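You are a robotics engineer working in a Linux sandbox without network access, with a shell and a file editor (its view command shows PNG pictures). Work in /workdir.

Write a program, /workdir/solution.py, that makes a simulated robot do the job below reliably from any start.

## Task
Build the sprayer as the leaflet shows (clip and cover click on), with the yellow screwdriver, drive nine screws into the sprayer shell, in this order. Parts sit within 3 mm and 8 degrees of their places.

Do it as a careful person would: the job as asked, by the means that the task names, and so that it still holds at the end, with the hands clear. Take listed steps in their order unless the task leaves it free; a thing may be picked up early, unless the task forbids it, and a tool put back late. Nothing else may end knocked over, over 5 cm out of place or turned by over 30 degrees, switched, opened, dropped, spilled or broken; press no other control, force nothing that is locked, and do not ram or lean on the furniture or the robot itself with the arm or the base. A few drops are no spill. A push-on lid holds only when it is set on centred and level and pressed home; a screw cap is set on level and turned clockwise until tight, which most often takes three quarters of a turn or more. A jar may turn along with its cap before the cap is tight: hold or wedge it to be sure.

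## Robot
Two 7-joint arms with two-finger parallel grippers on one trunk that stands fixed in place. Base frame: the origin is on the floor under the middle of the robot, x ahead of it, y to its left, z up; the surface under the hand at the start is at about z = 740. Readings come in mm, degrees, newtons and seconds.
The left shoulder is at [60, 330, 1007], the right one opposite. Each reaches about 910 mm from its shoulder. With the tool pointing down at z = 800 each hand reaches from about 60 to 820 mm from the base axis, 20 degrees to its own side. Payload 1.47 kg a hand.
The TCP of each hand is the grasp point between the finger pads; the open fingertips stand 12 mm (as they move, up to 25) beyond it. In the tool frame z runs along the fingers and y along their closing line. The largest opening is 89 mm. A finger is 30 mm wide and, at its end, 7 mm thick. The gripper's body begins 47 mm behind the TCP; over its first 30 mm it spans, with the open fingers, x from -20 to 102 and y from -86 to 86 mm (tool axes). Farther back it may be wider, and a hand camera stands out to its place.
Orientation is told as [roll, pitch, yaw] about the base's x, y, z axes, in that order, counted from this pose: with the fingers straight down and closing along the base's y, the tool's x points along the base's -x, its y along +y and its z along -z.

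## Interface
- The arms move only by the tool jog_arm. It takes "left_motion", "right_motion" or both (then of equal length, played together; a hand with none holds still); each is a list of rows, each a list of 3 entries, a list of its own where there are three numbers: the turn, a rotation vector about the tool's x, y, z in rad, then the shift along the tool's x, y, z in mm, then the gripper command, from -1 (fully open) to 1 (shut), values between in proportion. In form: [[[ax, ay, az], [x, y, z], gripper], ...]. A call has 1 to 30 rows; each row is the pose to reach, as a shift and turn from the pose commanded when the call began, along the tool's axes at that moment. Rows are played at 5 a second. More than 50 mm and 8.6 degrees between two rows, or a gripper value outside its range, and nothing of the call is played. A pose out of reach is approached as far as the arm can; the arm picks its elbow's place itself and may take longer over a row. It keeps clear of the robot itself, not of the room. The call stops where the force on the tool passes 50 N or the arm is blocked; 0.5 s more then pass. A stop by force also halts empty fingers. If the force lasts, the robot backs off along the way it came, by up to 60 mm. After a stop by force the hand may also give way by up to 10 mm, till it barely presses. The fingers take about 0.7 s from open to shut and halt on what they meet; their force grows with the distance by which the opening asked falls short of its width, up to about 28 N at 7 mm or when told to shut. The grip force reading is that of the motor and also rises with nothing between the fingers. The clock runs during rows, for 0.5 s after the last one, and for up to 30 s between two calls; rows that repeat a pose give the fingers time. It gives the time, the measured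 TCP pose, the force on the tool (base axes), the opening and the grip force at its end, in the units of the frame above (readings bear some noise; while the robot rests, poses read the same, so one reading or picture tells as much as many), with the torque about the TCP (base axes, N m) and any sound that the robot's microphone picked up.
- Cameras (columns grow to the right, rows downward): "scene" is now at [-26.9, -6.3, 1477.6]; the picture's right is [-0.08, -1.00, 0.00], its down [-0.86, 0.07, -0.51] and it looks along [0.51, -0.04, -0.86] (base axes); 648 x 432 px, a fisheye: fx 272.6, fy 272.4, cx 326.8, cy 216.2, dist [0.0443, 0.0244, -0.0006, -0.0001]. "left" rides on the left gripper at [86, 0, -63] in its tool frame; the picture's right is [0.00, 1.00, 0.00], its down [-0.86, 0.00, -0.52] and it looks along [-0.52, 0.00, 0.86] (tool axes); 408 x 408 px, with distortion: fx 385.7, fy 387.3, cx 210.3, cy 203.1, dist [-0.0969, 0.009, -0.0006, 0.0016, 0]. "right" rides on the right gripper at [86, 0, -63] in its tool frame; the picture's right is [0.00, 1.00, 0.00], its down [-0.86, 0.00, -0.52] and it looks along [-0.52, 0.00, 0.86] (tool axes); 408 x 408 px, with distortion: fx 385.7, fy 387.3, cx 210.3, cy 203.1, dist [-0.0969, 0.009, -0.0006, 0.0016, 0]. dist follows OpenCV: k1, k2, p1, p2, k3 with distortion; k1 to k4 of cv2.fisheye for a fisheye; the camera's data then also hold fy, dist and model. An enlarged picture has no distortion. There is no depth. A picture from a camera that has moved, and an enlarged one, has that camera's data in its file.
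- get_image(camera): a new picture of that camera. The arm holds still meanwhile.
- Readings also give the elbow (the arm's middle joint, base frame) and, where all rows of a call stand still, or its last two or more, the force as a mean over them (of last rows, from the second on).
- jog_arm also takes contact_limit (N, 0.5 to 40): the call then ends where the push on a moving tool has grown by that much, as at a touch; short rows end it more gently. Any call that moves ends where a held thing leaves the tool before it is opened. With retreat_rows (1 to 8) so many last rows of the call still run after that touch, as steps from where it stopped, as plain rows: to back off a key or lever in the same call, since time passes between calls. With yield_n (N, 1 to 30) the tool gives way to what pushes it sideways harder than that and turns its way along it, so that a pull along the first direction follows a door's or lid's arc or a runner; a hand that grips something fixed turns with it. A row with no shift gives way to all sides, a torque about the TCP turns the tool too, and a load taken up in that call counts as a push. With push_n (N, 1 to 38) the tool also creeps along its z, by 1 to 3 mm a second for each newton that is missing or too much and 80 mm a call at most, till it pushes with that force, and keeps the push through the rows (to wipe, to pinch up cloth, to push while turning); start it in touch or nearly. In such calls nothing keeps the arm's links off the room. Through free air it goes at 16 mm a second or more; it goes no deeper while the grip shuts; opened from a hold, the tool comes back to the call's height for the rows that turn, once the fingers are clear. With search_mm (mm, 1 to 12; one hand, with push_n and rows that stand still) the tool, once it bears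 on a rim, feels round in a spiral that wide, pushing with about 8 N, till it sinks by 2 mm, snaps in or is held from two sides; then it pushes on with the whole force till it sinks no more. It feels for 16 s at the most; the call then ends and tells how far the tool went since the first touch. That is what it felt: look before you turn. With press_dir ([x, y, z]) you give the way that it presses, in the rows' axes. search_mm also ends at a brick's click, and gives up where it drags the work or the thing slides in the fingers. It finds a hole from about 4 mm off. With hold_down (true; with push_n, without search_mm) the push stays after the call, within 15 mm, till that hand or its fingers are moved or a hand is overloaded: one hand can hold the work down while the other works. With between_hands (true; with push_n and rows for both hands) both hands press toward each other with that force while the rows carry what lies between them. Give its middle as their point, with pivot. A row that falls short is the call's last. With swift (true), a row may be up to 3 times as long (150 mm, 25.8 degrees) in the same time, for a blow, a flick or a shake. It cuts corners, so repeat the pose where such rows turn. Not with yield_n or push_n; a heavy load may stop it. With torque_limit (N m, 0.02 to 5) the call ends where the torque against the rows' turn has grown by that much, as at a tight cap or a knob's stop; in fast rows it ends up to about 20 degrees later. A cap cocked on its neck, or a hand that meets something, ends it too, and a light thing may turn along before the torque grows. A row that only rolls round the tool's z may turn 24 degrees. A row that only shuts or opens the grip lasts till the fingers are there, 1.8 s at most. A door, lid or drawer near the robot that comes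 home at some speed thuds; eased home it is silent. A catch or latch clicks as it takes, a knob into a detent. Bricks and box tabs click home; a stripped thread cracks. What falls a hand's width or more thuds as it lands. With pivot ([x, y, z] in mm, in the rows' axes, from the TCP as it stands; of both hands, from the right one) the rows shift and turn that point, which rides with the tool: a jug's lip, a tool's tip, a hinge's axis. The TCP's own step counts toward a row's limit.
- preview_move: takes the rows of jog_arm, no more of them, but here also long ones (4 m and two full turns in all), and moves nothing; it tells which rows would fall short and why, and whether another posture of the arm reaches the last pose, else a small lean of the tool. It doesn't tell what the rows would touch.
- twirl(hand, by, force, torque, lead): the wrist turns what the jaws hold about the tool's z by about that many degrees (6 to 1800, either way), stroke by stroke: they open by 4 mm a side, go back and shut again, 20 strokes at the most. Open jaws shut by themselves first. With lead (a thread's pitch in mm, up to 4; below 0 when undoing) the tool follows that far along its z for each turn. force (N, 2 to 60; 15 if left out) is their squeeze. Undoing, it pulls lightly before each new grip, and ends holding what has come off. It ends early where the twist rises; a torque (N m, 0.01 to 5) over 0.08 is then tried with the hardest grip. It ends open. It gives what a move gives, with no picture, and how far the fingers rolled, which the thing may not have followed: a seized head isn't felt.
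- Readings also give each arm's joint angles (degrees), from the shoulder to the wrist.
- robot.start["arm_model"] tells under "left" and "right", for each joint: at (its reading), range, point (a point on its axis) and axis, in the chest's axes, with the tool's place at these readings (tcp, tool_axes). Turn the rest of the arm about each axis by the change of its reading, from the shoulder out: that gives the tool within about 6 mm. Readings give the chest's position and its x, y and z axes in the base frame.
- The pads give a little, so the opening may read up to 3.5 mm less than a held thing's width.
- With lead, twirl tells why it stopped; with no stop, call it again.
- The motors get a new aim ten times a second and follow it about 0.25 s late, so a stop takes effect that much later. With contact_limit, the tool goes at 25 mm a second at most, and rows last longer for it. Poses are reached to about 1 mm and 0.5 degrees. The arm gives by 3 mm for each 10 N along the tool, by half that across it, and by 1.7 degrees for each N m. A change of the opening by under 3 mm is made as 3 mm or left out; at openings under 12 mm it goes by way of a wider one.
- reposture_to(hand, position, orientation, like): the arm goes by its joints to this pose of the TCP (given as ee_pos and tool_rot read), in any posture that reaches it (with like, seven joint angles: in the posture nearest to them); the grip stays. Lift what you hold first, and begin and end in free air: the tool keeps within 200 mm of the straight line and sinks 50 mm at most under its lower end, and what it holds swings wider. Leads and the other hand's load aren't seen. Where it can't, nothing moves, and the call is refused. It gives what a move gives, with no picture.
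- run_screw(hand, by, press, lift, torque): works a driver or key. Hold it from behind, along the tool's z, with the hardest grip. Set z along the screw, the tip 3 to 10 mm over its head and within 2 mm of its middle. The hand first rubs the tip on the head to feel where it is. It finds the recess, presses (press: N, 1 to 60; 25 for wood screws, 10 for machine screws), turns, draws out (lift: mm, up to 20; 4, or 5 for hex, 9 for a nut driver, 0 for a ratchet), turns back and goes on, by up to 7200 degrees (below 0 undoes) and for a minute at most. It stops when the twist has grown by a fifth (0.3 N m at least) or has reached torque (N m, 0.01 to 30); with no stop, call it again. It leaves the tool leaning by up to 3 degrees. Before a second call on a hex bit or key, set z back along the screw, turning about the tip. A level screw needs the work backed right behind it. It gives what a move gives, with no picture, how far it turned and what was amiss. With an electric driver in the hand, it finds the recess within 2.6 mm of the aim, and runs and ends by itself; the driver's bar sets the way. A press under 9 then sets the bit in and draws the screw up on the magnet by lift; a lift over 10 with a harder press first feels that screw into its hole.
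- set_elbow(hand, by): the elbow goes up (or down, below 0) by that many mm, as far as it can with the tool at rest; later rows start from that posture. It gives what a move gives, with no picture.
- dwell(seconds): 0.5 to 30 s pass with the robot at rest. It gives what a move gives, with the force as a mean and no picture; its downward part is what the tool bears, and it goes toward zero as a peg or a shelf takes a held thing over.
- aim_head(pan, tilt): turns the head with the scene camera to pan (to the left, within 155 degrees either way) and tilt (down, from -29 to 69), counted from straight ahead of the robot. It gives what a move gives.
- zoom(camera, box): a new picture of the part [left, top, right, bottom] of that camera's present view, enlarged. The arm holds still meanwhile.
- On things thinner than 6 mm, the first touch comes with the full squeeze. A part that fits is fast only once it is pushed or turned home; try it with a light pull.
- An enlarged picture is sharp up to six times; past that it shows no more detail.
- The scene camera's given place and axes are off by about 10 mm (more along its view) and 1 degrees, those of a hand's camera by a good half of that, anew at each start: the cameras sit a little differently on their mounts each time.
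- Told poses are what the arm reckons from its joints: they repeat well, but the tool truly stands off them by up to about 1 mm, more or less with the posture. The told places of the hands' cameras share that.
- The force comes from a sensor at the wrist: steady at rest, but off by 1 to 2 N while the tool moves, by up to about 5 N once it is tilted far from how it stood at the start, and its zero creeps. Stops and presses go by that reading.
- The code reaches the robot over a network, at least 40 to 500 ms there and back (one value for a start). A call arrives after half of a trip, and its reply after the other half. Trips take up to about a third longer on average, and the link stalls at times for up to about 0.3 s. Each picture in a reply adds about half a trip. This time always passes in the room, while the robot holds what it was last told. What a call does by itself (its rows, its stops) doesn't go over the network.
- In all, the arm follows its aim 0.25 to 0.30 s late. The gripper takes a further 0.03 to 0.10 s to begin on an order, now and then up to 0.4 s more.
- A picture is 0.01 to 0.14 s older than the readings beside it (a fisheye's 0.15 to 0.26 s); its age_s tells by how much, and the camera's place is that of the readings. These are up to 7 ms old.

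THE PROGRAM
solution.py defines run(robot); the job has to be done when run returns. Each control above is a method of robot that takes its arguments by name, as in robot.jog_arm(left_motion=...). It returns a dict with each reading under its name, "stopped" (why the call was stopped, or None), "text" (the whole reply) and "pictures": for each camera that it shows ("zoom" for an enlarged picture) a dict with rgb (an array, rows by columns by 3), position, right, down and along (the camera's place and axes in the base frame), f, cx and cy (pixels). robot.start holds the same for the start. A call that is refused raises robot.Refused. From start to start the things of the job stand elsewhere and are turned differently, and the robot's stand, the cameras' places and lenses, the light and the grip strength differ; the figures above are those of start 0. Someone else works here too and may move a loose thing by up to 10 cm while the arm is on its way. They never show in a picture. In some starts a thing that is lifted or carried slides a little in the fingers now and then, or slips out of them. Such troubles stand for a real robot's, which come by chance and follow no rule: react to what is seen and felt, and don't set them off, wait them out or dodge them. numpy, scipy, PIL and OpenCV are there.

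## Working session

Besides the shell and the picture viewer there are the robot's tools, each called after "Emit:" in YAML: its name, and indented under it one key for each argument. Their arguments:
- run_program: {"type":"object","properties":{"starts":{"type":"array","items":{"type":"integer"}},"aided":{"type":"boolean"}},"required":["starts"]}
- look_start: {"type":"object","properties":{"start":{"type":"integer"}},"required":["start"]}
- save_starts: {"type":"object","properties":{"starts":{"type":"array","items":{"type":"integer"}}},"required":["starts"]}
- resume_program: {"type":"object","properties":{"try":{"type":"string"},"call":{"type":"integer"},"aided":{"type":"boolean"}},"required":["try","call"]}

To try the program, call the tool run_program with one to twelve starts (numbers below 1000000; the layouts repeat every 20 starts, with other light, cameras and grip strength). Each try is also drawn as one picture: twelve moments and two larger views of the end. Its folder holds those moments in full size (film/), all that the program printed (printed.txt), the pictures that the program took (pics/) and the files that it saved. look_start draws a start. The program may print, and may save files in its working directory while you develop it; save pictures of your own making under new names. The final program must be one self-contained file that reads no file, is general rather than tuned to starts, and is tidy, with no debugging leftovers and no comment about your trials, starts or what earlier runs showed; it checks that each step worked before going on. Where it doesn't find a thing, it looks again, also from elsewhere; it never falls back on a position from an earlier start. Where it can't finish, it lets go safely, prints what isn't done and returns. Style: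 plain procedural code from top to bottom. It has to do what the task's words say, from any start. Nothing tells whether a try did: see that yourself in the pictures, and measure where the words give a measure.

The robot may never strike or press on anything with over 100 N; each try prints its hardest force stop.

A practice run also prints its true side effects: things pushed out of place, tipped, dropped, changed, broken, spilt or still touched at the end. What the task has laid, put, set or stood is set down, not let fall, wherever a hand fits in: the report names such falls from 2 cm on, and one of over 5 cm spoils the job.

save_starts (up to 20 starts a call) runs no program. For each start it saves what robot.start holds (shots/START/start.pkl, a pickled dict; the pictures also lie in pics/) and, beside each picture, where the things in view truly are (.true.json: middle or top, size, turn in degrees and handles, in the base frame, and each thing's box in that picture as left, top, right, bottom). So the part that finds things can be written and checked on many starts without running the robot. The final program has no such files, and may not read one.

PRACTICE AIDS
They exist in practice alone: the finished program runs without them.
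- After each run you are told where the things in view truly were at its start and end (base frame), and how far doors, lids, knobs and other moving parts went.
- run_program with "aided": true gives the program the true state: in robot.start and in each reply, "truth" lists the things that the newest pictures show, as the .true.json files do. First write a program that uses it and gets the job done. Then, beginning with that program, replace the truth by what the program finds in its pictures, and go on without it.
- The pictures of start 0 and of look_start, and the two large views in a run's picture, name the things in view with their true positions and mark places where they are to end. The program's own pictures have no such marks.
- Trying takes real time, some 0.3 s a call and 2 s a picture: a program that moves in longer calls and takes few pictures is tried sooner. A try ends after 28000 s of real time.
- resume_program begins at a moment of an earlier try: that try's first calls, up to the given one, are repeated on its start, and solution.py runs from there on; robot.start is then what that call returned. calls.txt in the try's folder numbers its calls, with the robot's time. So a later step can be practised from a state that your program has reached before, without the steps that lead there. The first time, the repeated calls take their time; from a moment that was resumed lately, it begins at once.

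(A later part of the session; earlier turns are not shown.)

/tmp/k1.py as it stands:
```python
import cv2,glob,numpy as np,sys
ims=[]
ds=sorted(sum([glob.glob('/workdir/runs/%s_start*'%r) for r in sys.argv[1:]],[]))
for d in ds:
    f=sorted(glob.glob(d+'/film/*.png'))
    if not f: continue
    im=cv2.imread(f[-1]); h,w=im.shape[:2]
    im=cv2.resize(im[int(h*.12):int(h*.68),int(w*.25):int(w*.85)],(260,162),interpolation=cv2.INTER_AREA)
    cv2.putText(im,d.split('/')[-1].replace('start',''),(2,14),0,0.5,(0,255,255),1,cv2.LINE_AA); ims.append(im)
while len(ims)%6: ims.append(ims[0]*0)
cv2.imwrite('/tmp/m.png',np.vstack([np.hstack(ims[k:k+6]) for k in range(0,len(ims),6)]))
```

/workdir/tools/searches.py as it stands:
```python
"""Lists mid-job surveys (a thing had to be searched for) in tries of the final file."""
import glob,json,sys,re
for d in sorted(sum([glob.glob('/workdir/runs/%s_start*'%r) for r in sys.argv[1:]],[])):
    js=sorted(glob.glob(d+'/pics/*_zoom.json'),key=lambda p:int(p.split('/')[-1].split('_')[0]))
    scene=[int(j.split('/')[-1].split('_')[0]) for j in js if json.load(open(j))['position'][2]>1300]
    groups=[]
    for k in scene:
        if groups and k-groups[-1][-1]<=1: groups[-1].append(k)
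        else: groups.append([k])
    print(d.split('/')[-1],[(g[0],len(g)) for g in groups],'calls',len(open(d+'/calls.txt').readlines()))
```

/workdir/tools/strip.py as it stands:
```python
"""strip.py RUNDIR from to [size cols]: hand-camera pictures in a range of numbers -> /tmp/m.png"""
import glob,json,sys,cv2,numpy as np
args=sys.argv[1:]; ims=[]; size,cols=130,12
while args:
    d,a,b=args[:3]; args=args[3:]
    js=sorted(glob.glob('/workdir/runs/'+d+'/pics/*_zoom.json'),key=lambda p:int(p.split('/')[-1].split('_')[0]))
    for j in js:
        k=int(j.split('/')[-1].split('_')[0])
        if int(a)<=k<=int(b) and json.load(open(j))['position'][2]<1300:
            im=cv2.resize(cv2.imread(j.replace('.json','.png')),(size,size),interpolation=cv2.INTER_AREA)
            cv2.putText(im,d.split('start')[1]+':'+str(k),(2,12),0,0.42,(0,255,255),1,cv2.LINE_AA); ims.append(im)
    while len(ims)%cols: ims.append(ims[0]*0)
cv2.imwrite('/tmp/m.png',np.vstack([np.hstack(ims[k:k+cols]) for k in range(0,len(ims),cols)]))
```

View /tmp/m.png

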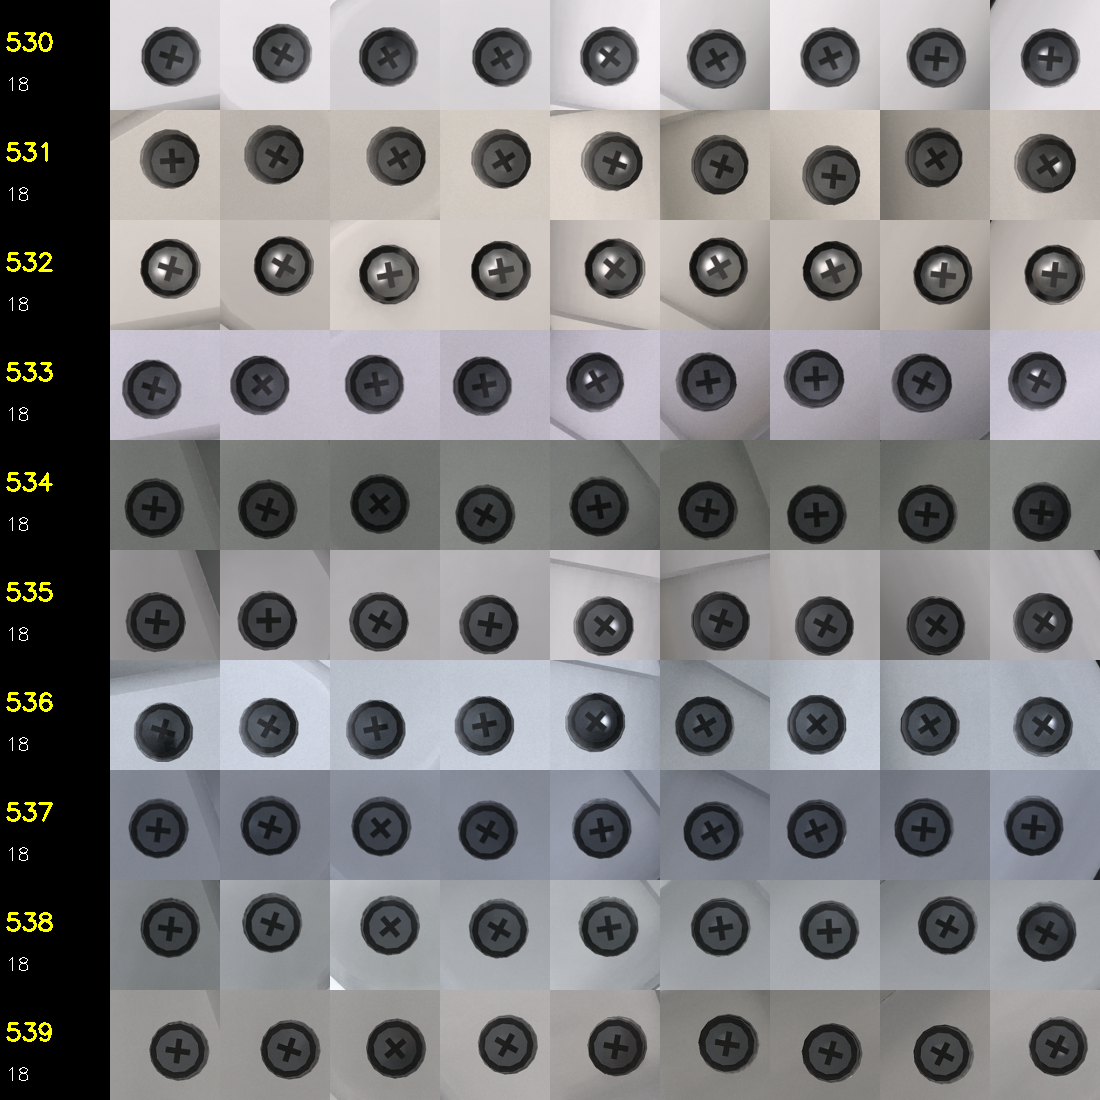

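View /tmp/n.png

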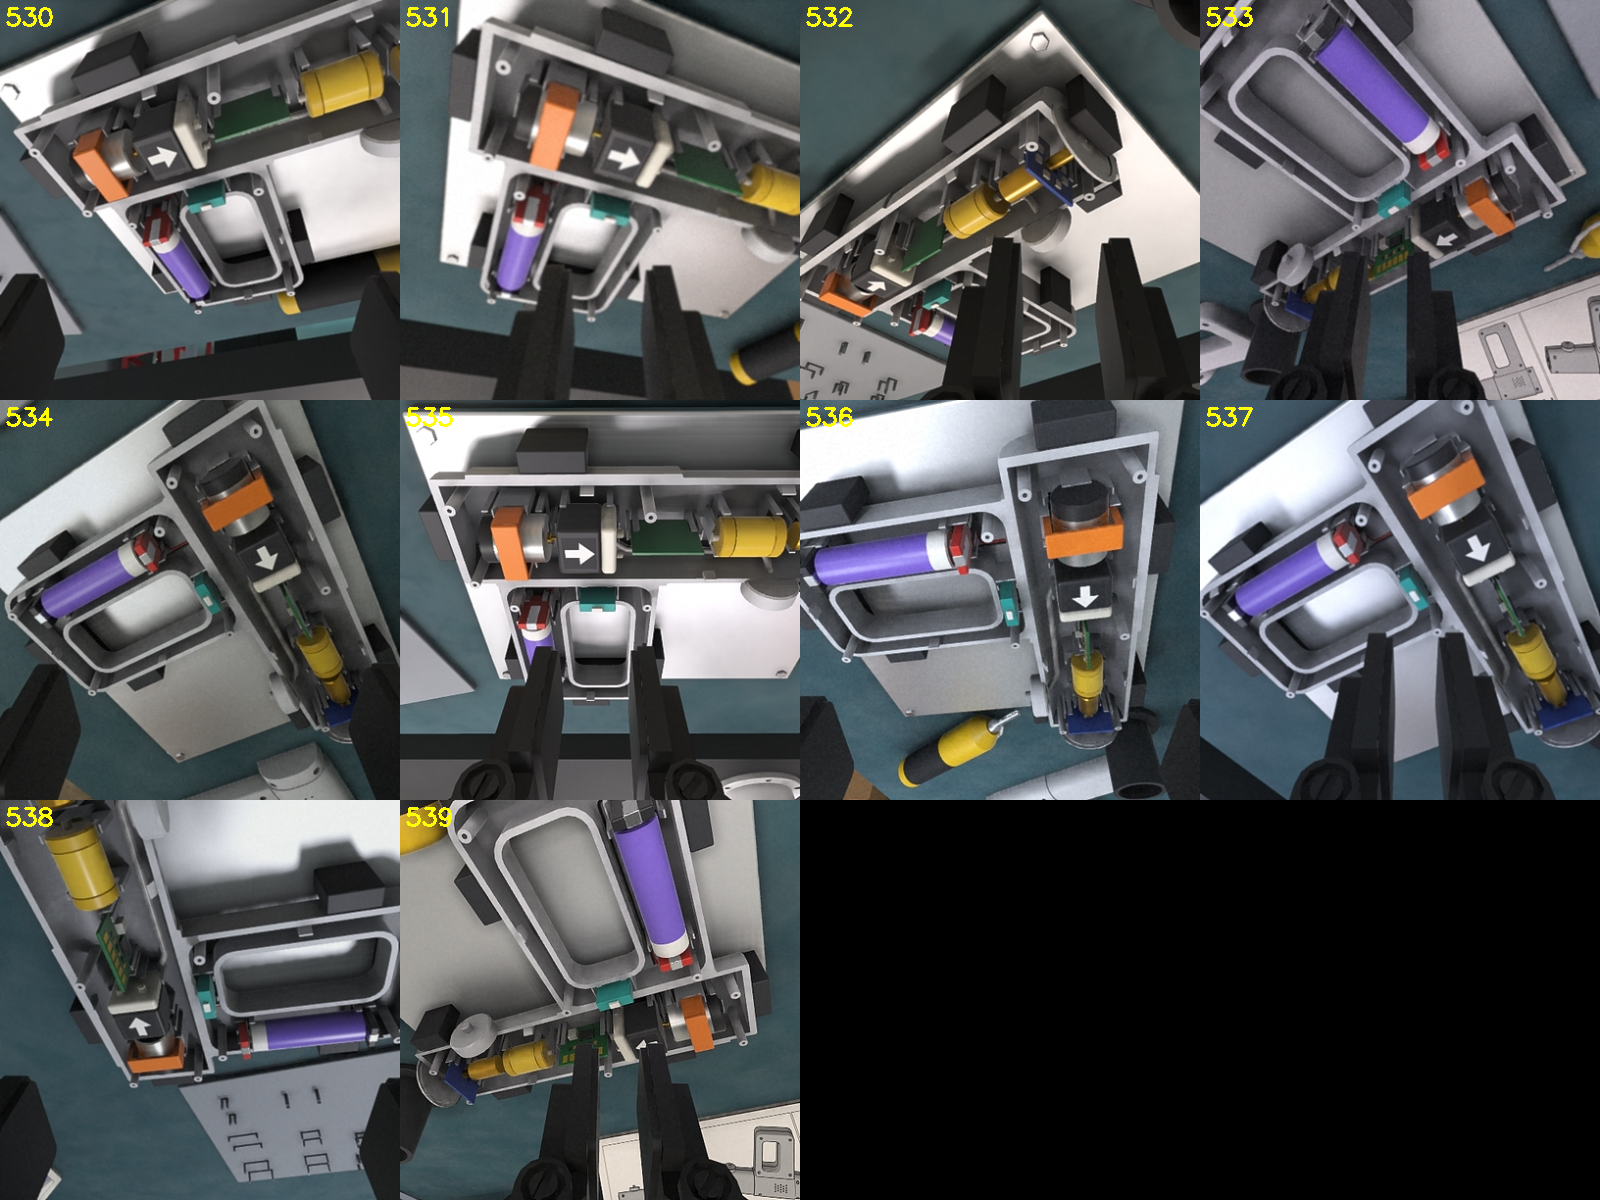

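View /tmp/end074.png

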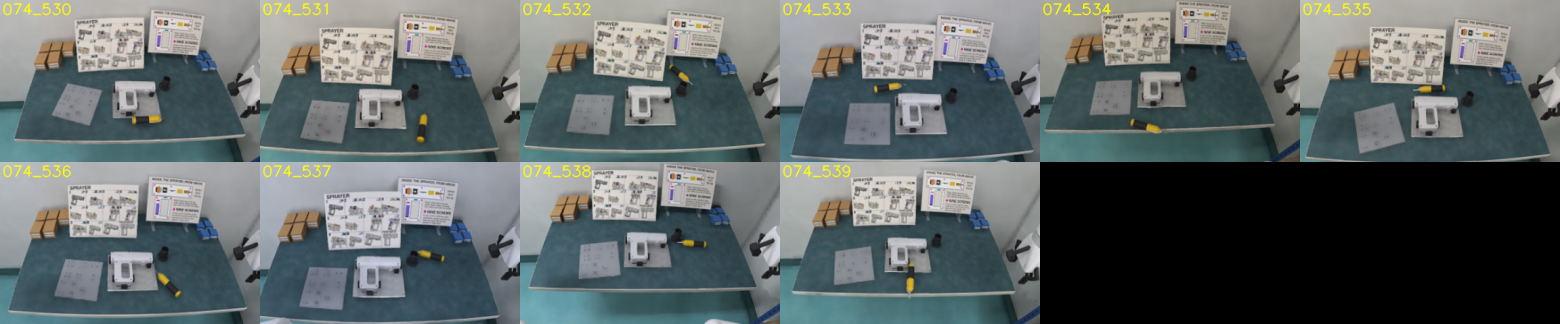

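```bash
cd /workdir && python - <<'E'
import cv2,glob,numpy as np
ims=[]
for f in sorted(glob.glob('/workdir/runs/074_start531/film/*.png')):
    im=cv2.imread(f); h,w=im.shape[:2]
    im=cv2.resize(im[int(h*.12):int(h*.68),int(w*.25):int(w*.85)],(390,243),interpolation=cv2.INTER_AREA)
    cv2.putText(im,f.split('/')[-1],(2,14),0,0.5,(0,255,255),1,cv2.LINE_AA); ims.append(im)
while len(ims)%4: ims.append(ims[0]*0)
cv2.imwrite('/tmp/f.png',np.vstack([np.hstack(ims[k:k+4]) for k in range(0,len(ims),4)]))
E
python tools/strip.py 074_start530 130 190 073_start523 125 180 073_start529 140 200
```

```text
(no output)
```

View /tmp/f.png

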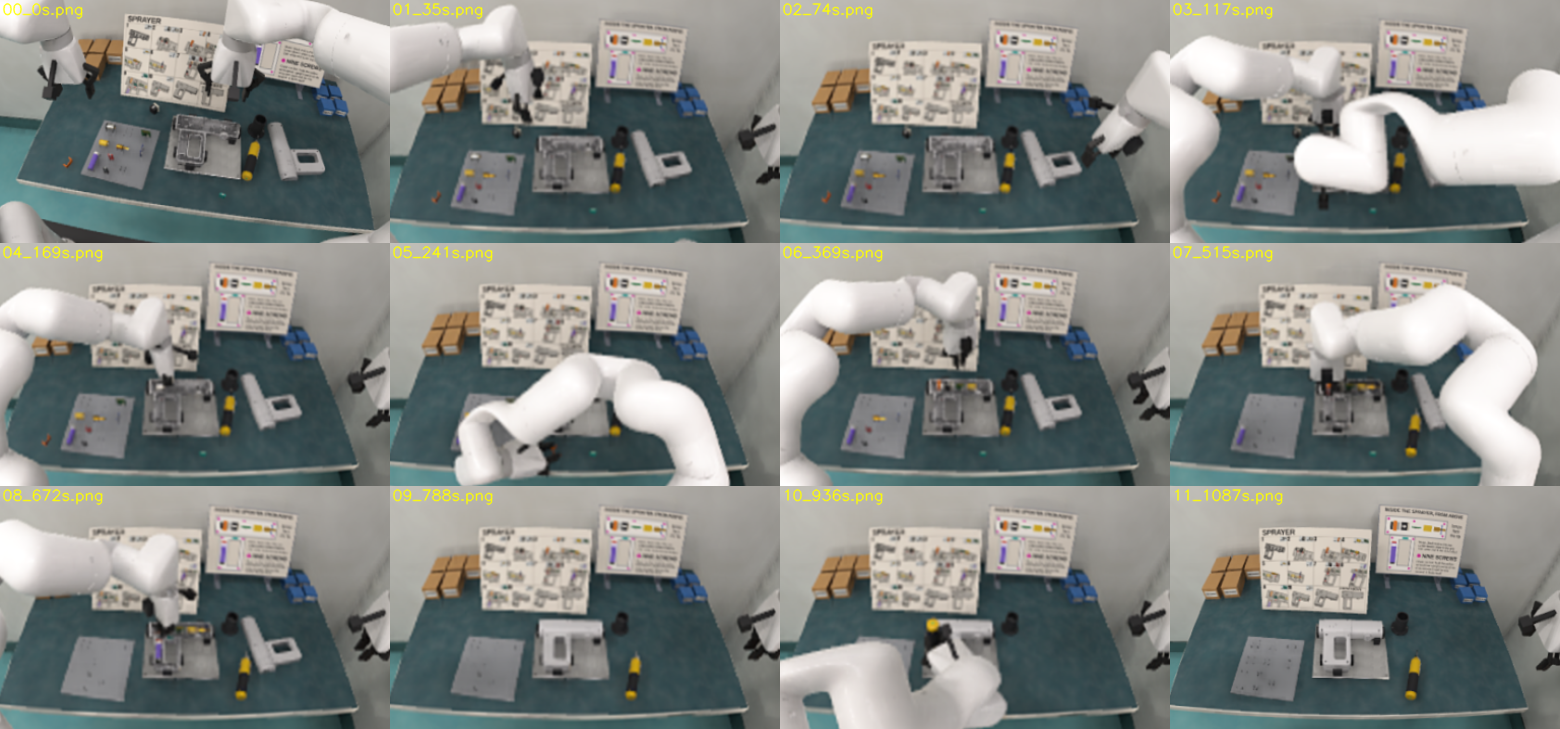

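View /tmp/m.png

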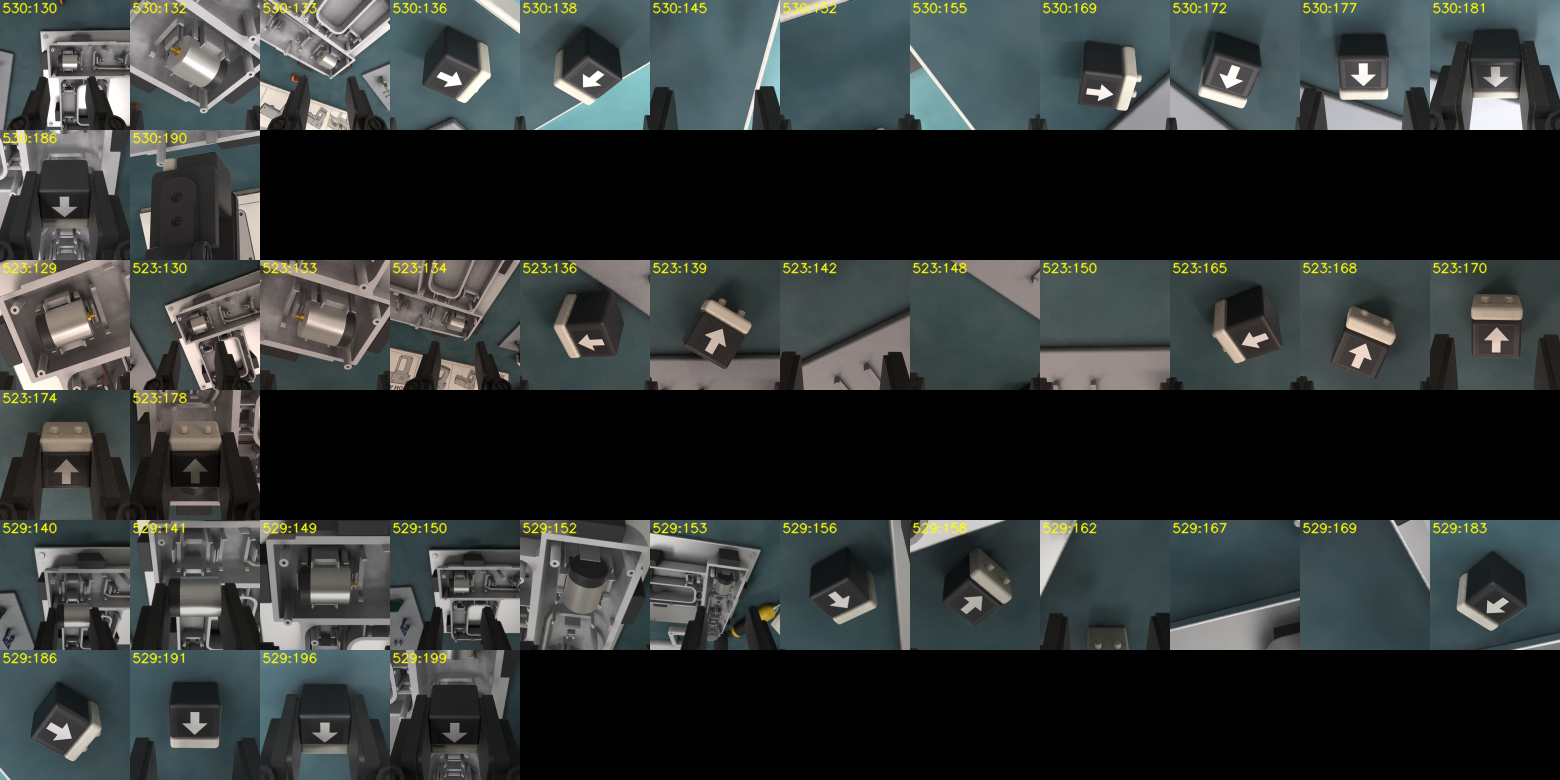

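Emit:
run_program:
  starts: [540,541,542,543,544,545,546,547,548,549,550,551]

```text
start 540: the program ran to its end; ended at 1553 s after 1032 calls; force stops 0; side effects: none; picture: runs/075_start540/film.png
truly, at the start (base frame, mm): pump motor middle [628.0, 226.0, 760.0], turned -107.0 degrees; pump head middle [517.0, 357.0, 753.0], turned 29.0 degrees; green circuit board middle [612.0, 91.0, 763.0], turned -96.0 degrees; line filter middle [562.0, 233.0, 758.0], turned -107.0 degrees; brass jet middle [554.0, 162.0, 755.0], turned 85.0 degrees; blue lamp board middle [547.0, 94.0, 761.0], turned -96.0 degrees; red contact middle [509.0, 192.0, 762.0], turned -96.0 degrees; black contact middle [459.0, 197.0, 762.0], turned -96.0 degrees; sprayer cell middle [489.0, 250.0, 757.0], turned -96.0 degrees; teal micro switch middle [400.0, -25.0, 750.0], turned 58.0 degrees; orange motor clip middle [373.0, 224.0, 746.0], turned 131.0 degrees; sprayer cover middle [447.0, -426.0, 753.0], turned -128.0 degrees; yellow screwdriver middle [699.0, -345.0, 757.0], turned -75.0 degrees; sprayer shell middle [553.0, -100.0, 771.0], turned -90.0 degrees; grey parts board middle [544.0, 166.0, 749.0], turned -96.0 degrees
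truly, at the end (base frame, mm): pump motor middle [613.0, -23.0, 778.0], turned -72.0 degrees; pump head middle [612.0, -58.0, 778.0], turned -90.0 degrees; green circuit board middle [610.0, -97.0, 777.0], turned -90.0 degrees; line filter middle [612.0, -138.0, 778.0], turned -72.0 degrees; brass jet middle [613.0, -183.0, 778.0], turned 3.0 degrees; blue lamp board middle [613.0, -190.0, 781.0], turned -90.0 degrees; red contact middle [558.0, -24.0, 777.0], turned -90.0 degrees; black contact middle [487.0, -25.0, 777.0], turned -90.0 degrees; sprayer cell middle [522.0, -24.0, 780.0], turned -90.0 degrees; orange motor clip middle [613.0, -23.0, 784.0], turned -90.0 degrees; sprayer cover middle [553.0, -99.0, 791.0], turned -90.0 degrees; yellow screwdriver middle [700.0, -345.0, 757.0], turned -74.0 degrees; sprayer shell middle [553.0, -99.0, 771.0], turned -90.0 degrees

start 541: the program ran to its end; ended at 1399 s after 850 calls; force stops 0; side effects: none; picture: runs/075_start541/film.png
truly, at the start (base frame, mm): pump motor middle [548.0, 293.0, 760.0], turned -93.0 degrees; pump head middle [345.0, 173.0, 757.0], turned -43.0 degrees; green circuit board middle [546.0, 157.0, 763.0], turned -90.0 degrees; line filter middle [481.0, 293.0, 758.0], turned -93.0 degrees; brass jet middle [481.0, 222.0, 755.0], turned 90.0 degrees; blue lamp board middle [481.0, 153.0, 761.0], turned -90.0 degrees; red contact middle [433.0, 247.0, 762.0], turned -90.0 degrees; black contact middle [383.0, 247.0, 762.0], turned -90.0 degrees; sprayer cell middle [407.0, 303.0, 757.0], turned -90.0 degrees; teal micro switch middle [553.0, 366.0, 750.0], turned 71.0 degrees; orange motor clip middle [600.0, 334.0, 749.0], turned -18.0 degrees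; sprayer cover middle [561.0, -424.0, 753.0], turned 78.0 degrees; yellow screwdriver middle [634.0, -293.0, 757.0], turned 89.0 degrees; sprayer shell middle [419.0, -39.0, 771.0], turned 148.0 degrees; grey parts board middle [470.0, 225.0, 749.0], turned -90.0 degrees; leaflet middle [756.0, 82.0, 873.0], turned -84.0 degrees
truly, at the end (base frame, mm): pump motor middle [563.0, 27.0, 778.0], turned -76.0 degrees; pump head middle [562.0, -8.0, 778.0], turned -90.0 degrees; green circuit board middle [561.0, -48.0, 777.0], turned -90.0 degrees; line filter middle [563.0, -89.0, 778.0], turned -76.0 degrees; brass jet middle [562.0, -133.0, 778.0], turned -32.0 degrees; blue lamp board middle [562.0, -140.0, 781.0], turned -90.0 degrees; red contact middle [509.0, 26.0, 777.0], turned -90.0 degrees; black contact middle [437.0, 26.0, 777.0], turned -89.0 degrees; sprayer cell middle [473.0, 25.0, 780.0], turned -90.0 degrees; teal micro switch middle [524.0, -13.0, 780.0], turned -90.0 degrees; orange motor clip middle [563.0, 27.0, 784.0], turned -91.0 degrees; sprayer cover middle [503.0, -49.0, 791.0], turned -90.0 degrees; yellow screwdriver middle [634.0, -293.0, 757.0], turned 89.0 degrees; sprayer shell middle [503.0, -50.0, 771.0], turned -90.0 degrees; grey parts board middle [470.0, 225.0, 749.0], turned -90.0 degrees

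start 542: the program ran to its end; ended at 1509 s after 858 calls; force stops 0; side effects: none; picture: runs/075_start542/film.png
truly, at the start (base frame, mm): pump motor middle [619.0, 350.0, 760.0], turned -111.0 degrees; pump head middle [478.0, 285.0, 759.0], turned -44.0 degrees; green circuit board middle [579.0, 220.0, 763.0], turned -106.0 degrees; line filter middle [555.0, 369.0, 758.0], turned -111.0 degrees; brass jet middle [535.0, 301.0, 755.0], turned 74.0 degrees; blue lamp board middle [516.0, 234.0, 761.0], turned -106.0 degrees; red contact middle [496.0, 338.0, 762.0], turned -106.0 degrees; black contact middle [448.0, 352.0, 762.0], turned -106.0 degrees; sprayer cell middle [487.0, 399.0, 757.0], turned -106.0 degrees; orange motor clip middle [686.0, 46.0, 746.0], turned -121.0 degrees; sprayer cover middle [462.0, -274.0, 753.0], turned -131.0 degrees; yellow screwdriver middle [727.0, -186.0, 757.0], turned 41.0 degrees; sprayer shell middle [503.0, 0.0, 771.0], turned -90.0 degrees; grey parts board middle [526.0, 307.0, 749.0], turned -106.0 degrees
truly, at the end (base frame, mm): pump motor middle [563.0, 77.0, 778.0], turned -74.0 degrees; pump head middle [563.0, 42.0, 778.0], turned -90.0 degrees; green circuit board middle [560.0, 2.0, 777.0], turned -90.0 degrees; line filter middle [563.0, -38.0, 778.0], turned -74.0 degrees; brass jet middle [563.0, -84.0, 778.0], turned 28.0 degrees; blue lamp board middle [562.0, -90.0, 781.0], turned -90.0 degrees; red contact middle [509.0, 76.0, 777.0], turned -90.0 degrees; black contact middle [437.0, 76.0, 777.0], turned -90.0 degrees; sprayer cell middle [474.0, 76.0, 780.0], turned -90.0 degrees; orange motor clip middle [563.0, 77.0, 784.0], turned -90.0 degrees; sprayer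 cover middle [503.0, 1.0, 791.0], turned -90.0 degrees; yellow screwdriver middle [728.0, -188.0, 757.0], turned 41.0 degrees; sprayer shell middle [503.0, 0.0, 771.0], turned -90.0 degrees; grey parts board middle [526.0, 307.0, 749.0], turned -106.0 degrees

start 543: the program ran to its end; ended at 1270 s after 714 calls; force stops 0; side effects: none; picture: runs/075_start543/film.png
truly, at the start (base frame, mm): pump motor middle [640.0, 192.0, 760.0], turned -104.0 degrees; pump head middle [695.0, 105.0, 756.0], turned -31.0 degrees; green circuit board middle [641.0, 56.0, 763.0], turned -89.0 degrees; line filter middle [573.0, 191.0, 758.0], turned -104.0 degrees; brass jet middle [574.0, 120.0, 755.0], turned 92.0 degrees; blue lamp board middle [576.0, 51.0, 761.0], turned -89.0 degrees; red contact middle [526.0, 144.0, 762.0], turned -89.0 degrees; black contact middle [476.0, 143.0, 762.0], turned -89.0 degrees; sprayer cell middle [499.0, 199.0, 757.0], turned -89.0 degrees; teal micro switch middle [394.0, -132.0, 750.0], turned -39.0 degrees; orange motor clip middle [388.0, -248.0, 746.0], turned 128.0 degrees; sprayer cover middle [546.0, -547.0, 753.0], turned -126.0 degrees; yellow screwdriver middle [472.0, -351.0, 763.0], turned -49.0 degrees; sprayer shell middle [553.0, -200.0, 771.0], turned -90.0 degrees; grey parts board middle [564.0, 122.0, 749.0], turned -89.0 degrees
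truly, at the end (base frame, mm): pump motor middle [613.0, -123.0, 778.0], turned -72.0 degrees; pump head middle [613.0, -158.0, 778.0], turned -90.0 degrees; green circuit board middle [611.0, -197.0, 777.0], turned -90.0 degrees; line filter middle [613.0, -239.0, 778.0], turned -72.0 degrees; brass jet middle [612.0, -284.0, 778.0], turned 24.0 degrees; blue lamp board middle [613.0, -290.0, 781.0], turned -90.0 degrees; red contact middle [559.0, -125.0, 777.0], turned -90.0 degrees; black contact middle [487.0, -124.0, 777.0], turned -90.0 degrees; sprayer cell middle [523.0, -125.0, 780.0], turned -90.0 degrees; sprayer cover middle [553.0, -200.0, 791.0], turned -90.0 degrees; yellow screwdriver middle [471.0, -351.0, 763.0], turned -49.0 degrees; sprayer shell middle [553.0, -199.0, 771.0], turned -90.0 degrees

start 544: the program ran to its end; ended at 1217 s after 848 calls; force stops 0; side effects: none; picture: runs/075_start544/film.png
truly, at the start (base frame, mm): pump motor middle [595.0, 175.0, 760.0], turned -102.0 degrees; pump head middle [402.0, 109.0, 759.0], turned 88.0 degrees; green circuit board middle [559.0, 43.0, 763.0], turned -105.0 degrees; line filter middle [530.0, 191.0, 758.0], turned -102.0 degrees; brass jet middle [512.0, 123.0, 755.0], turned 75.0 degrees; blue lamp board middle [495.0, 56.0, 761.0], turned -105.0 degrees; red contact middle [472.0, 159.0, 762.0], turned -105.0 degrees; black contact middle [424.0, 172.0, 762.0], turned -105.0 degrees; sprayer cell middle [461.0, 220.0, 757.0], turned -105.0 degrees; teal micro switch middle [316.0, -151.0, 750.0], turned 54.0 degrees; orange motor clip middle [360.0, -56.0, 746.0], turned -6.0 degrees; sprayer cover middle [461.0, -555.0, 753.0], turned -119.0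 degrees; yellow screwdriver middle [369.0, -208.0, 763.0], turned -99.0 degrees; sprayer shell middle [503.0, -200.0, 771.0], turned -90.0 degrees; grey parts board middle [503.0, 128.0, 749.0], turned -105.0 degrees
truly, at the end (base frame, mm): pump motor middle [563.0, -123.0, 778.0], turned -70.0 degrees; pump head middle [563.0, -159.0, 778.0], turned -90.0 degrees; green circuit board middle [561.0, -198.0, 777.0], turned -90.0 degrees; line filter middle [563.0, -239.0, 778.0], turned -72.0 degrees; brass jet middle [563.0, -284.0, 778.0], turned 4.0 degrees; blue lamp board middle [563.0, -290.0, 781.0], turned -91.0 degrees; red contact middle [509.0, -125.0, 777.0], turned -90.0 degrees; black contact middle [438.0, -125.0, 777.0], turned -90.0 degrees; sprayer cell middle [473.0, -124.0, 780.0], turned -90.0 degrees; sprayer cover middle [503.0, -200.0, 791.0], turned -90.0 degrees; yellow screwdriver middle [368.0, -207.0, 763.0], turned -99.0 degrees; sprayer shell middle [503.0, -200.0, 771.0], turned -90.0 degrees

start 545: the program ran to its end; ended at 1160 s after 792 calls; force stops 0; side effects: none; picture: runs/075_start545/film.png
truly, at the start (base frame, mm): pump motor middle [560.0, 246.0, 760.0], turned -102.0 degrees; pump head middle [345.0, -142.0, 753.0], turned -61.0 degrees; green circuit board middle [556.0, 110.0, 763.0], turned -91.0 degrees; line filter middle [493.0, 247.0, 758.0], turned -102.0 degrees; brass jet middle [492.0, 176.0, 755.0], turned 90.0 degrees; blue lamp board middle [491.0, 107.0, 761.0], turned -91.0 degrees; red contact middle [445.0, 202.0, 762.0], turned -91.0 degrees; black contact middle [395.0, 203.0, 762.0], turned -91.0 degrees; sprayer cell middle [420.0, 259.0, 757.0], turned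 -91.0 degrees; teal micro switch middle [520.0, 346.0, 750.0], turned 57.0 degrees; orange motor clip middle [724.0, 124.0, 746.0], turned 31.0 degrees; sprayer cover middle [467.0, -398.0, 753.0], turned 61.0 degrees; yellow screwdriver middle [715.0, -334.0, 757.0], turned -26.0 degrees; sprayer shell middle [503.0, -100.0, 771.0], turned -90.0 degrees; grey parts board middle [482.0, 180.0, 749.0], turned -91.0 degrees
truly, at the end (base frame, mm): pump motor middle [563.0, -23.0, 778.0], turned -68.0 degrees; green circuit board middle [561.0, -98.0, 777.0], turned -90.0 degrees; line filter middle [564.0, -138.0, 778.0], turned -69.0 degrees; brass jet middle [564.0, -183.0, 778.0], turned 18.0 degrees; blue lamp board middle [563.0, -190.0, 781.0], turned -90.0 degrees; red contact middle [509.0, -25.0, 777.0], turned -90.0 degrees; black contact middle [437.0, -25.0, 777.0], turned -90.0 degrees; sprayer cell middle [474.0, -25.0, 780.0], turned -90.0 degrees; teal micro switch middle [525.0, -62.0, 780.0], turned -90.0 degrees; orange motor clip middle [563.0, -23.0, 784.0], turned -90.0 degrees; sprayer cover middle [503.0, -99.0, 791.0], turned -90.0 degrees; yellow screwdriver middle [715.0, -334.0, 757.0], turned -25.0 degrees; sprayer shell middle [503.0, -100.0, 771.0], turned -90.0 degrees

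start 546: the program ran to its end; ended at 1300 s after 766 calls; force stops 0; side effects: none; picture: runs/075_start546/film.png
truly, at the start (base frame, mm): pump motor middle [589.0, 219.0, 760.0], turned -89.0 degrees; pump head middle [559.0, 36.0, 759.0], turned -75.0 degrees; green circuit board middle [621.0, 87.0, 763.0], turned -75.0 degrees; line filter middle [524.0, 202.0, 758.0], turned -89.0 degrees; brass jet middle [542.0, 134.0, 755.0], turned 105.0 degrees; blue lamp board middle [559.0, 67.0, 761.0], turned -75.0 degrees; red contact middle [489.0, 146.0, 762.0], turned -75.0 degrees; black contact middle [441.0, 133.0, 762.0], turned -75.0 degrees; sprayer cell middle [450.0, 193.0, 757.0], turned -75.0 degrees; teal micro switch middle [709.0, 0.0, 750.0], turned -128.0 degrees; orange motor clip middle [699.0, -85.0, 746.0], turned -26.0 degrees; sprayer cover middle [485.0, -540.0, 753.0], turned -81.0 degrees; yellow screwdriver middle [725.0, -263.0, 757.0], turned 49.0 degrees; sprayer shell middle [553.0, -150.0, 771.0], turned -90.0 degrees; grey parts board middle [531.0, 134.0, 749.0], turned -75.0 degrees
truly, at the end (base frame, mm): pump motor middle [613.0, -73.0, 778.0], turned -63.0 degrees; pump head middle [613.0, -108.0, 778.0], turned -90.0 degrees; green circuit board middle [611.0, -147.0, 777.0], turned -90.0 degrees; line filter middle [613.0, -188.0, 778.0], turned -64.0 degrees; brass jet middle [613.0, -234.0, 778.0], turned 34.0 degrees; blue lamp board middle [613.0, -240.0, 781.0], turned -90.0 degrees; red contact middle [559.0, -74.0, 777.0], turned -90.0 degrees; black contact middle [488.0, -75.0, 777.0], turned -91.0 degrees; sprayer cell middle [524.0, -75.0, 780.0], turned -90.0 degrees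; teal micro switch middle [575.0, -112.0, 780.0], turned 91.0 degrees; orange motor clip middle [613.0, -73.0, 784.0], turned -90.0 degrees; sprayer cover middle [553.0, -149.0, 791.0], turned -90.0 degrees; yellow screwdriver middle [725.0, -263.0, 757.0], turned 49.0 degrees; sprayer shell middle [553.0, -150.0, 771.0], turned -90.0 degrees

start 547: the program ran to its end; ended at 1221 s after 743 calls; force stops 0; side effects: none; picture: runs/075_start547/film.png
truly, at the start (base frame, mm): pump motor middle [625.0, 248.0, 760.0], turned -112.0 degrees; pump head middle [702.0, -37.0, 753.0], turned 45.0 degrees; green circuit board middle [595.0, 116.0, 763.0], turned -102.0 degrees; line filter middle [559.0, 262.0, 758.0], turned -112.0 degrees; brass jet middle [545.0, 192.0, 755.0], turned 79.0 degrees; blue lamp board middle [531.0, 125.0, 761.0], turned -102.0 degrees; red contact middle [503.0, 227.0, 762.0], turned -102.0 degrees; black contact middle [454.0, 237.0, 762.0], turned -102.0 degrees; sprayer cell middle [488.0, 287.0, 757.0], turned -102.0 degrees; teal micro switch middle [590.0, 243.0, 756.0], turned 79.0 degrees; orange motor clip middle [699.0, 65.0, 746.0], turned 28.0 degrees; sprayer cover middle [528.0, -515.0, 753.0], turned -41.0 degrees; yellow screwdriver middle [712.0, -224.0, 757.0], turned 170.0 degrees; sprayer shell middle [553.0, -100.0, 771.0], turned -90.0 degrees; grey parts board middle [535.0, 197.0, 749.0], turned -102.0 degrees; motor stock box middle [863.0, 410.0, 770.0], turned -88.0 degrees
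truly, at the end (base frame, mm): pump motor middle [612.0, -23.0, 778.0], turned -70.0 degrees; green circuit board middle [611.0, -97.0, 777.0], turned -90.0 degrees; line filter middle [612.0, -138.0, 778.0], turned -70.0 degrees; brass jet middle [613.0, -184.0, 778.0], turned 34.0 degrees; blue lamp board middle [613.0, -190.0, 781.0], turned -90.0 degrees; red contact middle [559.0, -24.0, 777.0], turned -90.0 degrees; black contact middle [488.0, -24.0, 777.0], turned -90.0 degrees; sprayer cell middle [523.0, -24.0, 780.0], turned -90.0 degrees; teal micro switch middle [574.0, -62.0, 780.0], turned -90.0 degrees; orange motor clip middle [613.0, -23.0, 784.0], turned -90.0 degrees; sprayer cover middle [553.0, -99.0, 791.0], turned -90.0 degrees; yellow screwdriver middle [714.0, -227.0, 757.0], turned 170.0 degrees; sprayer shell middle [553.0, -100.0, 771.0], turned -90.0 degrees

start 548: the program ran to its end; ended at 1461 s after 943 calls; force stops 0; side effects: none; picture: runs/075_start548/film.png
truly, at the start (base frame, mm): pump motor middle [660.0, 238.0, 760.0], turned -89.0 degrees; pump head middle [487.0, -29.0, 753.0], turned 141.0 degrees; green circuit board middle [687.0, 105.0, 763.0], turned -78.0 degrees; line filter middle [595.0, 224.0, 758.0], turned -89.0 degrees; brass jet middle [610.0, 155.0, 755.0], turned 103.0 degrees; blue lamp board middle [625.0, 87.0, 761.0], turned -78.0 degrees; red contact middle [558.0, 169.0, 762.0], turned -78.0 degrees; black contact middle [509.0, 158.0, 762.0], turned -78.0 degrees; sprayer cell middle [520.0, 218.0, 757.0], turned -78.0 degrees; teal micro switch middle [523.0, -125.0, 750.0], turned 107.0 degrees; orange motor clip middle [743.0, 68.0, 749.0], turned -37.0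 degrees; sprayer cover middle [607.0, -462.0, 753.0], turned 21.0 degrees; yellow screwdriver middle [495.0, -233.0, 757.0], turned 31.0 degrees; sprayer shell middle [653.0, -150.0, 771.0], turned -90.0 degrees; grey parts board middle [599.0, 155.0, 749.0], turned -78.0 degrees
truly, at the end (base frame, mm): pump motor middle [713.0, -73.0, 778.0], turned -72.0 degrees; pump head middle [712.0, -109.0, 778.0], turned -90.0 degrees; green circuit board middle [710.0, -148.0, 777.0], turned -90.0 degrees; line filter middle [712.0, -189.0, 778.0], turned -72.0 degrees; brass jet middle [713.0, -233.0, 778.0], turned 180.0 degrees; blue lamp board middle [713.0, -240.0, 781.0], turned -90.0 degrees; red contact middle [659.0, -74.0, 777.0], turned -90.0 degrees; black contact middle [587.0, -74.0, 777.0], turned -91.0 degrees; sprayer cell middle [624.0, -74.0, 780.0], turned -90.0 degrees; teal micro switch middle [674.0, -112.0, 780.0], turned -90.0 degrees; orange motor clip middle [713.0, -73.0, 784.0], turned -90.0 degrees; sprayer cover middle [653.0, -149.0, 791.0], turned -90.0 degrees; yellow screwdriver middle [498.0, -228.0, 757.0], turned 31.0 degrees; sprayer shell middle [653.0, -149.0, 771.0], turned -90.0 degrees

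start 549: the program ran to its end; ended at 1177 s after 798 calls; force stops 0; side effects: none; picture: runs/075_start549/film.png
truly, at the start (base frame, mm): pump motor middle [492.0, 348.0, 760.0], turned -97.0 degrees; pump head middle [366.0, 0.0, 753.0], turned -64.0 degrees; green circuit board middle [499.0, 212.0, 763.0], turned -86.0 degrees; line filter middle [426.0, 344.0, 758.0], turned -97.0 degrees; brass jet middle [430.0, 273.0, 755.0], turned 94.0 degrees; red contact middle [381.0, 295.0, 762.0], turned -86.0 degrees; sprayer cell middle [351.0, 349.0, 757.0], turned -86.0 degrees; teal micro switch middle [648.0, 247.0, 750.0], turned -145.0 degrees; orange motor clip middle [339.0, 433.0, 746.0], turned -60.0 degrees; sprayer cover middle [439.0, -255.0, 753.0], turned -178.0 degrees; yellow screwdriver middle [674.0, -54.0, 757.0], turned -23.0 degrees; sprayer shell middle [503.0, 0.0, 771.0], turned -90.0 degrees; grey parts board middle [419.0, 275.0, 749.0], turned -86.0 degrees
truly, at the end (base frame, mm): pump motor middle [563.0, 77.0, 778.0], turned -71.0 degrees; line filter middle [564.0, -38.0, 778.0], turned -72.0 degrees; brass jet middle [563.0, -83.0, 778.0], turned 5.0 degrees; red contact middle [509.0, 76.0, 777.0], turned -90.0 degrees; sprayer cell middle [473.0, 76.0, 780.0], turned -90.0 degrees; teal micro switch middle [525.0, 38.0, 780.0], turned 90.0 degrees; sprayer cover middle [503.0, 1.0, 791.0], turned -90.0 degrees; yellow screwdriver middle [673.0, -53.0, 757.0], turned -23.0 degrees; sprayer shell middle [503.0, 0.0, 771.0], turned -90.0 degrees; grey parts board middle [419.0, 275.0, 749.0], turned -86.0 degrees

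start 550: the program ran to its end; ended at 1048 s after 745 calls; force stops 0; side effects: none; picture: runs/075_start550/film.png
truly, at the start (base frame, mm): pump motor middle [634.0, 215.0, 760.0], turned -116.0 degrees; pump head middle [358.0, 58.0, 753.0], turned 98.0 degrees; green circuit board middle [596.0, 84.0, 763.0], turned -105.0 degrees; line filter middle [570.0, 232.0, 758.0], turned -116.0 degrees; brass jet middle [551.0, 164.0, 755.0], turned 75.0 degrees; blue lamp board middle [532.0, 98.0, 761.0], turned -105.0 degrees; red contact middle [511.0, 201.0, 762.0], turned -105.0 degrees; black contact middle [463.0, 214.0, 762.0], turned -105.0 degrees; sprayer cell middle [501.0, 262.0, 757.0], turned -105.0 degrees; teal micro switch middle [388.0, -37.0, 750.0], turned 52.0 degrees; orange motor clip middle [720.0, -74.0, 746.0], turned 24.0 degrees; sprayer cover middle [503.0, -456.0, 753.0], turned 109.0 degrees; yellow screwdriver middle [428.0, -213.0, 757.0], turned -177.0 degrees; sprayer shell middle [553.0, -150.0, 771.0], turned -90.0 degrees; grey parts board middle [541.0, 170.0, 749.0], turned -105.0 degrees
truly, at the end (base frame, mm): pump motor middle [613.0, -74.0, 778.0], turned -71.0 degrees; pump head middle [613.0, -109.0, 778.0], turned -90.0 degrees; green circuit board middle [611.0, -147.0, 777.0], turned -90.0 degrees; line filter middle [614.0, -188.0, 778.0], turned -72.0 degrees; brass jet middle [613.0, -234.0, 778.0], turned 22.0 degrees; blue lamp board middle [613.0, -240.0, 781.0], turned -90.0 degrees; red contact middle [558.0, -75.0, 777.0], turned -90.0 degrees; black contact middle [487.0, -75.0, 777.0], turned -90.0 degrees; sprayer cell middle [523.0, -75.0, 780.0], turned -90.0 degrees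; orange motor clip middle [613.0, -73.0, 784.0], turned -90.0 degrees; sprayer cover middle [553.0, -150.0, 791.0], turned -90.0 degrees; yellow screwdriver middle [427.0, -213.0, 757.0], turned -177.0 degrees; sprayer shell middle [553.0, -150.0, 771.0], turned -90.0 degrees

start 551: the program ran to its end; ended at 1033 s after 715 calls; force stops 0; side effects: none; picture: runs/075_start551/film.png
truly, at the start (base frame, mm): pump motor middle [519.0, 295.0, 760.0], turned -106.0 degrees; pump head middle [628.0, 152.0, 753.0], turned -36.0 degrees; green circuit board middle [505.0, 159.0, 763.0], turned -95.0 degrees; line filter middle [452.0, 301.0, 758.0], turned -106.0 degrees; brass jet middle [446.0, 230.0, 755.0], turned 86.0 degrees; blue lamp board middle [440.0, 161.0, 761.0], turned -95.0 degrees; red contact middle [401.0, 259.0, 762.0], turned -95.0 degrees; sprayer cell middle [380.0, 317.0, 757.0], turned -95.0 degrees; orange motor clip middle [365.0, 412.0, 746.0], turned -112.0 degrees; sprayer cover middle [540.0, -395.0, 753.0], turned 10.0 degrees; yellow screwdriver middle [484.0, -218.0, 757.0], turned -105.0 degrees; sprayer shell middle [503.0, -50.0, 771.0], turned -90.0 degrees; grey parts board middle [436.0, 234.0, 749.0], turned -95.0 degrees; leaflet middle [774.0, 88.0, 873.0], turned -93.0 degrees
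truly, at the end (base frame, mm): pump motor middle [562.0, 27.0, 778.0], turned -66.0 degrees; pump head middle [562.0, -9.0, 778.0], turned -90.0 degrees; green circuit board middle [560.0, -48.0, 777.0], turned -90.0 degrees; line filter middle [563.0, -89.0, 778.0], turned -67.0 degrees; brass jet middle [563.0, -133.0, 778.0], turned 1.0 degrees; blue lamp board middle [563.0, -140.0, 781.0], turned -90.0 degrees; red contact middle [508.0, 25.0, 777.0], turned -90.0 degrees; sprayer cell middle [473.0, 25.0, 780.0], turned -90.0 degrees; orange motor clip middle [563.0, 27.0, 784.0], turned -89.0 degrees; sprayer cover middle [503.0, -49.0, 791.0], turned -90.0 degrees; yellow screwdriver middle [484.0, -217.0, 757.0], turned -105.0 degrees; sprayer shell middle [503.0, -50.0, 771.0], turned -90.0 degrees; grey parts board middle [436.0, 234.0, 749.0], turned -95.0 degrees
```

```bash
cd /workdir; for d in runs/075_*; do echo $d $(wc -c < $d/printed.txt); cat $d/printed.txt; done; python tools/searches.py 075; python /tmp/k1.py 075; cp /tmp/m.png /tmp/end075.png; python tools/wells.py 075
```

```text
runs/075_start540 0
runs/075_start541 0
runs/075_start542 0
runs/075_start543 0
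runs/075_start544 0
runs/075_start545 0
runs/075_start546 0
runs/075_start547 0
runs/075_start548 0
runs/075_start549 0
runs/075_start550 0
runs/075_start551 0
075_start540 [(9, 11), (92, 3), (96, 7), (404, 10), (462, 10), (497, 10), (531, 10)] calls 1032
075_start541 [(8, 11), (97, 4), (102, 6)] calls 850
075_start542 [(6, 9), (16, 2), (96, 5), (102, 5), (588, 10), (611, 20), (643, 20)] calls 857
075_start543 [(7, 9), (17, 2), (97, 5), (103, 5)] calls 714
075_start544 [(6, 11), (92, 10)] calls 848
075_start545 [(6, 11), (92, 10)] calls 792
075_start546 [(7, 11), (97, 5), (103, 5)] calls 766
075_start547 [(7, 11), (97, 4), (102, 6)] calls 743
075_start548 [(8, 11), (98, 10)] calls 943
075_start549 [(9, 11), (93, 10)] calls 798
075_start550 [(6, 11), (89, 10)] calls 745
075_start551 [(6, 11), (91, 7), (99, 3)] calls 715
```

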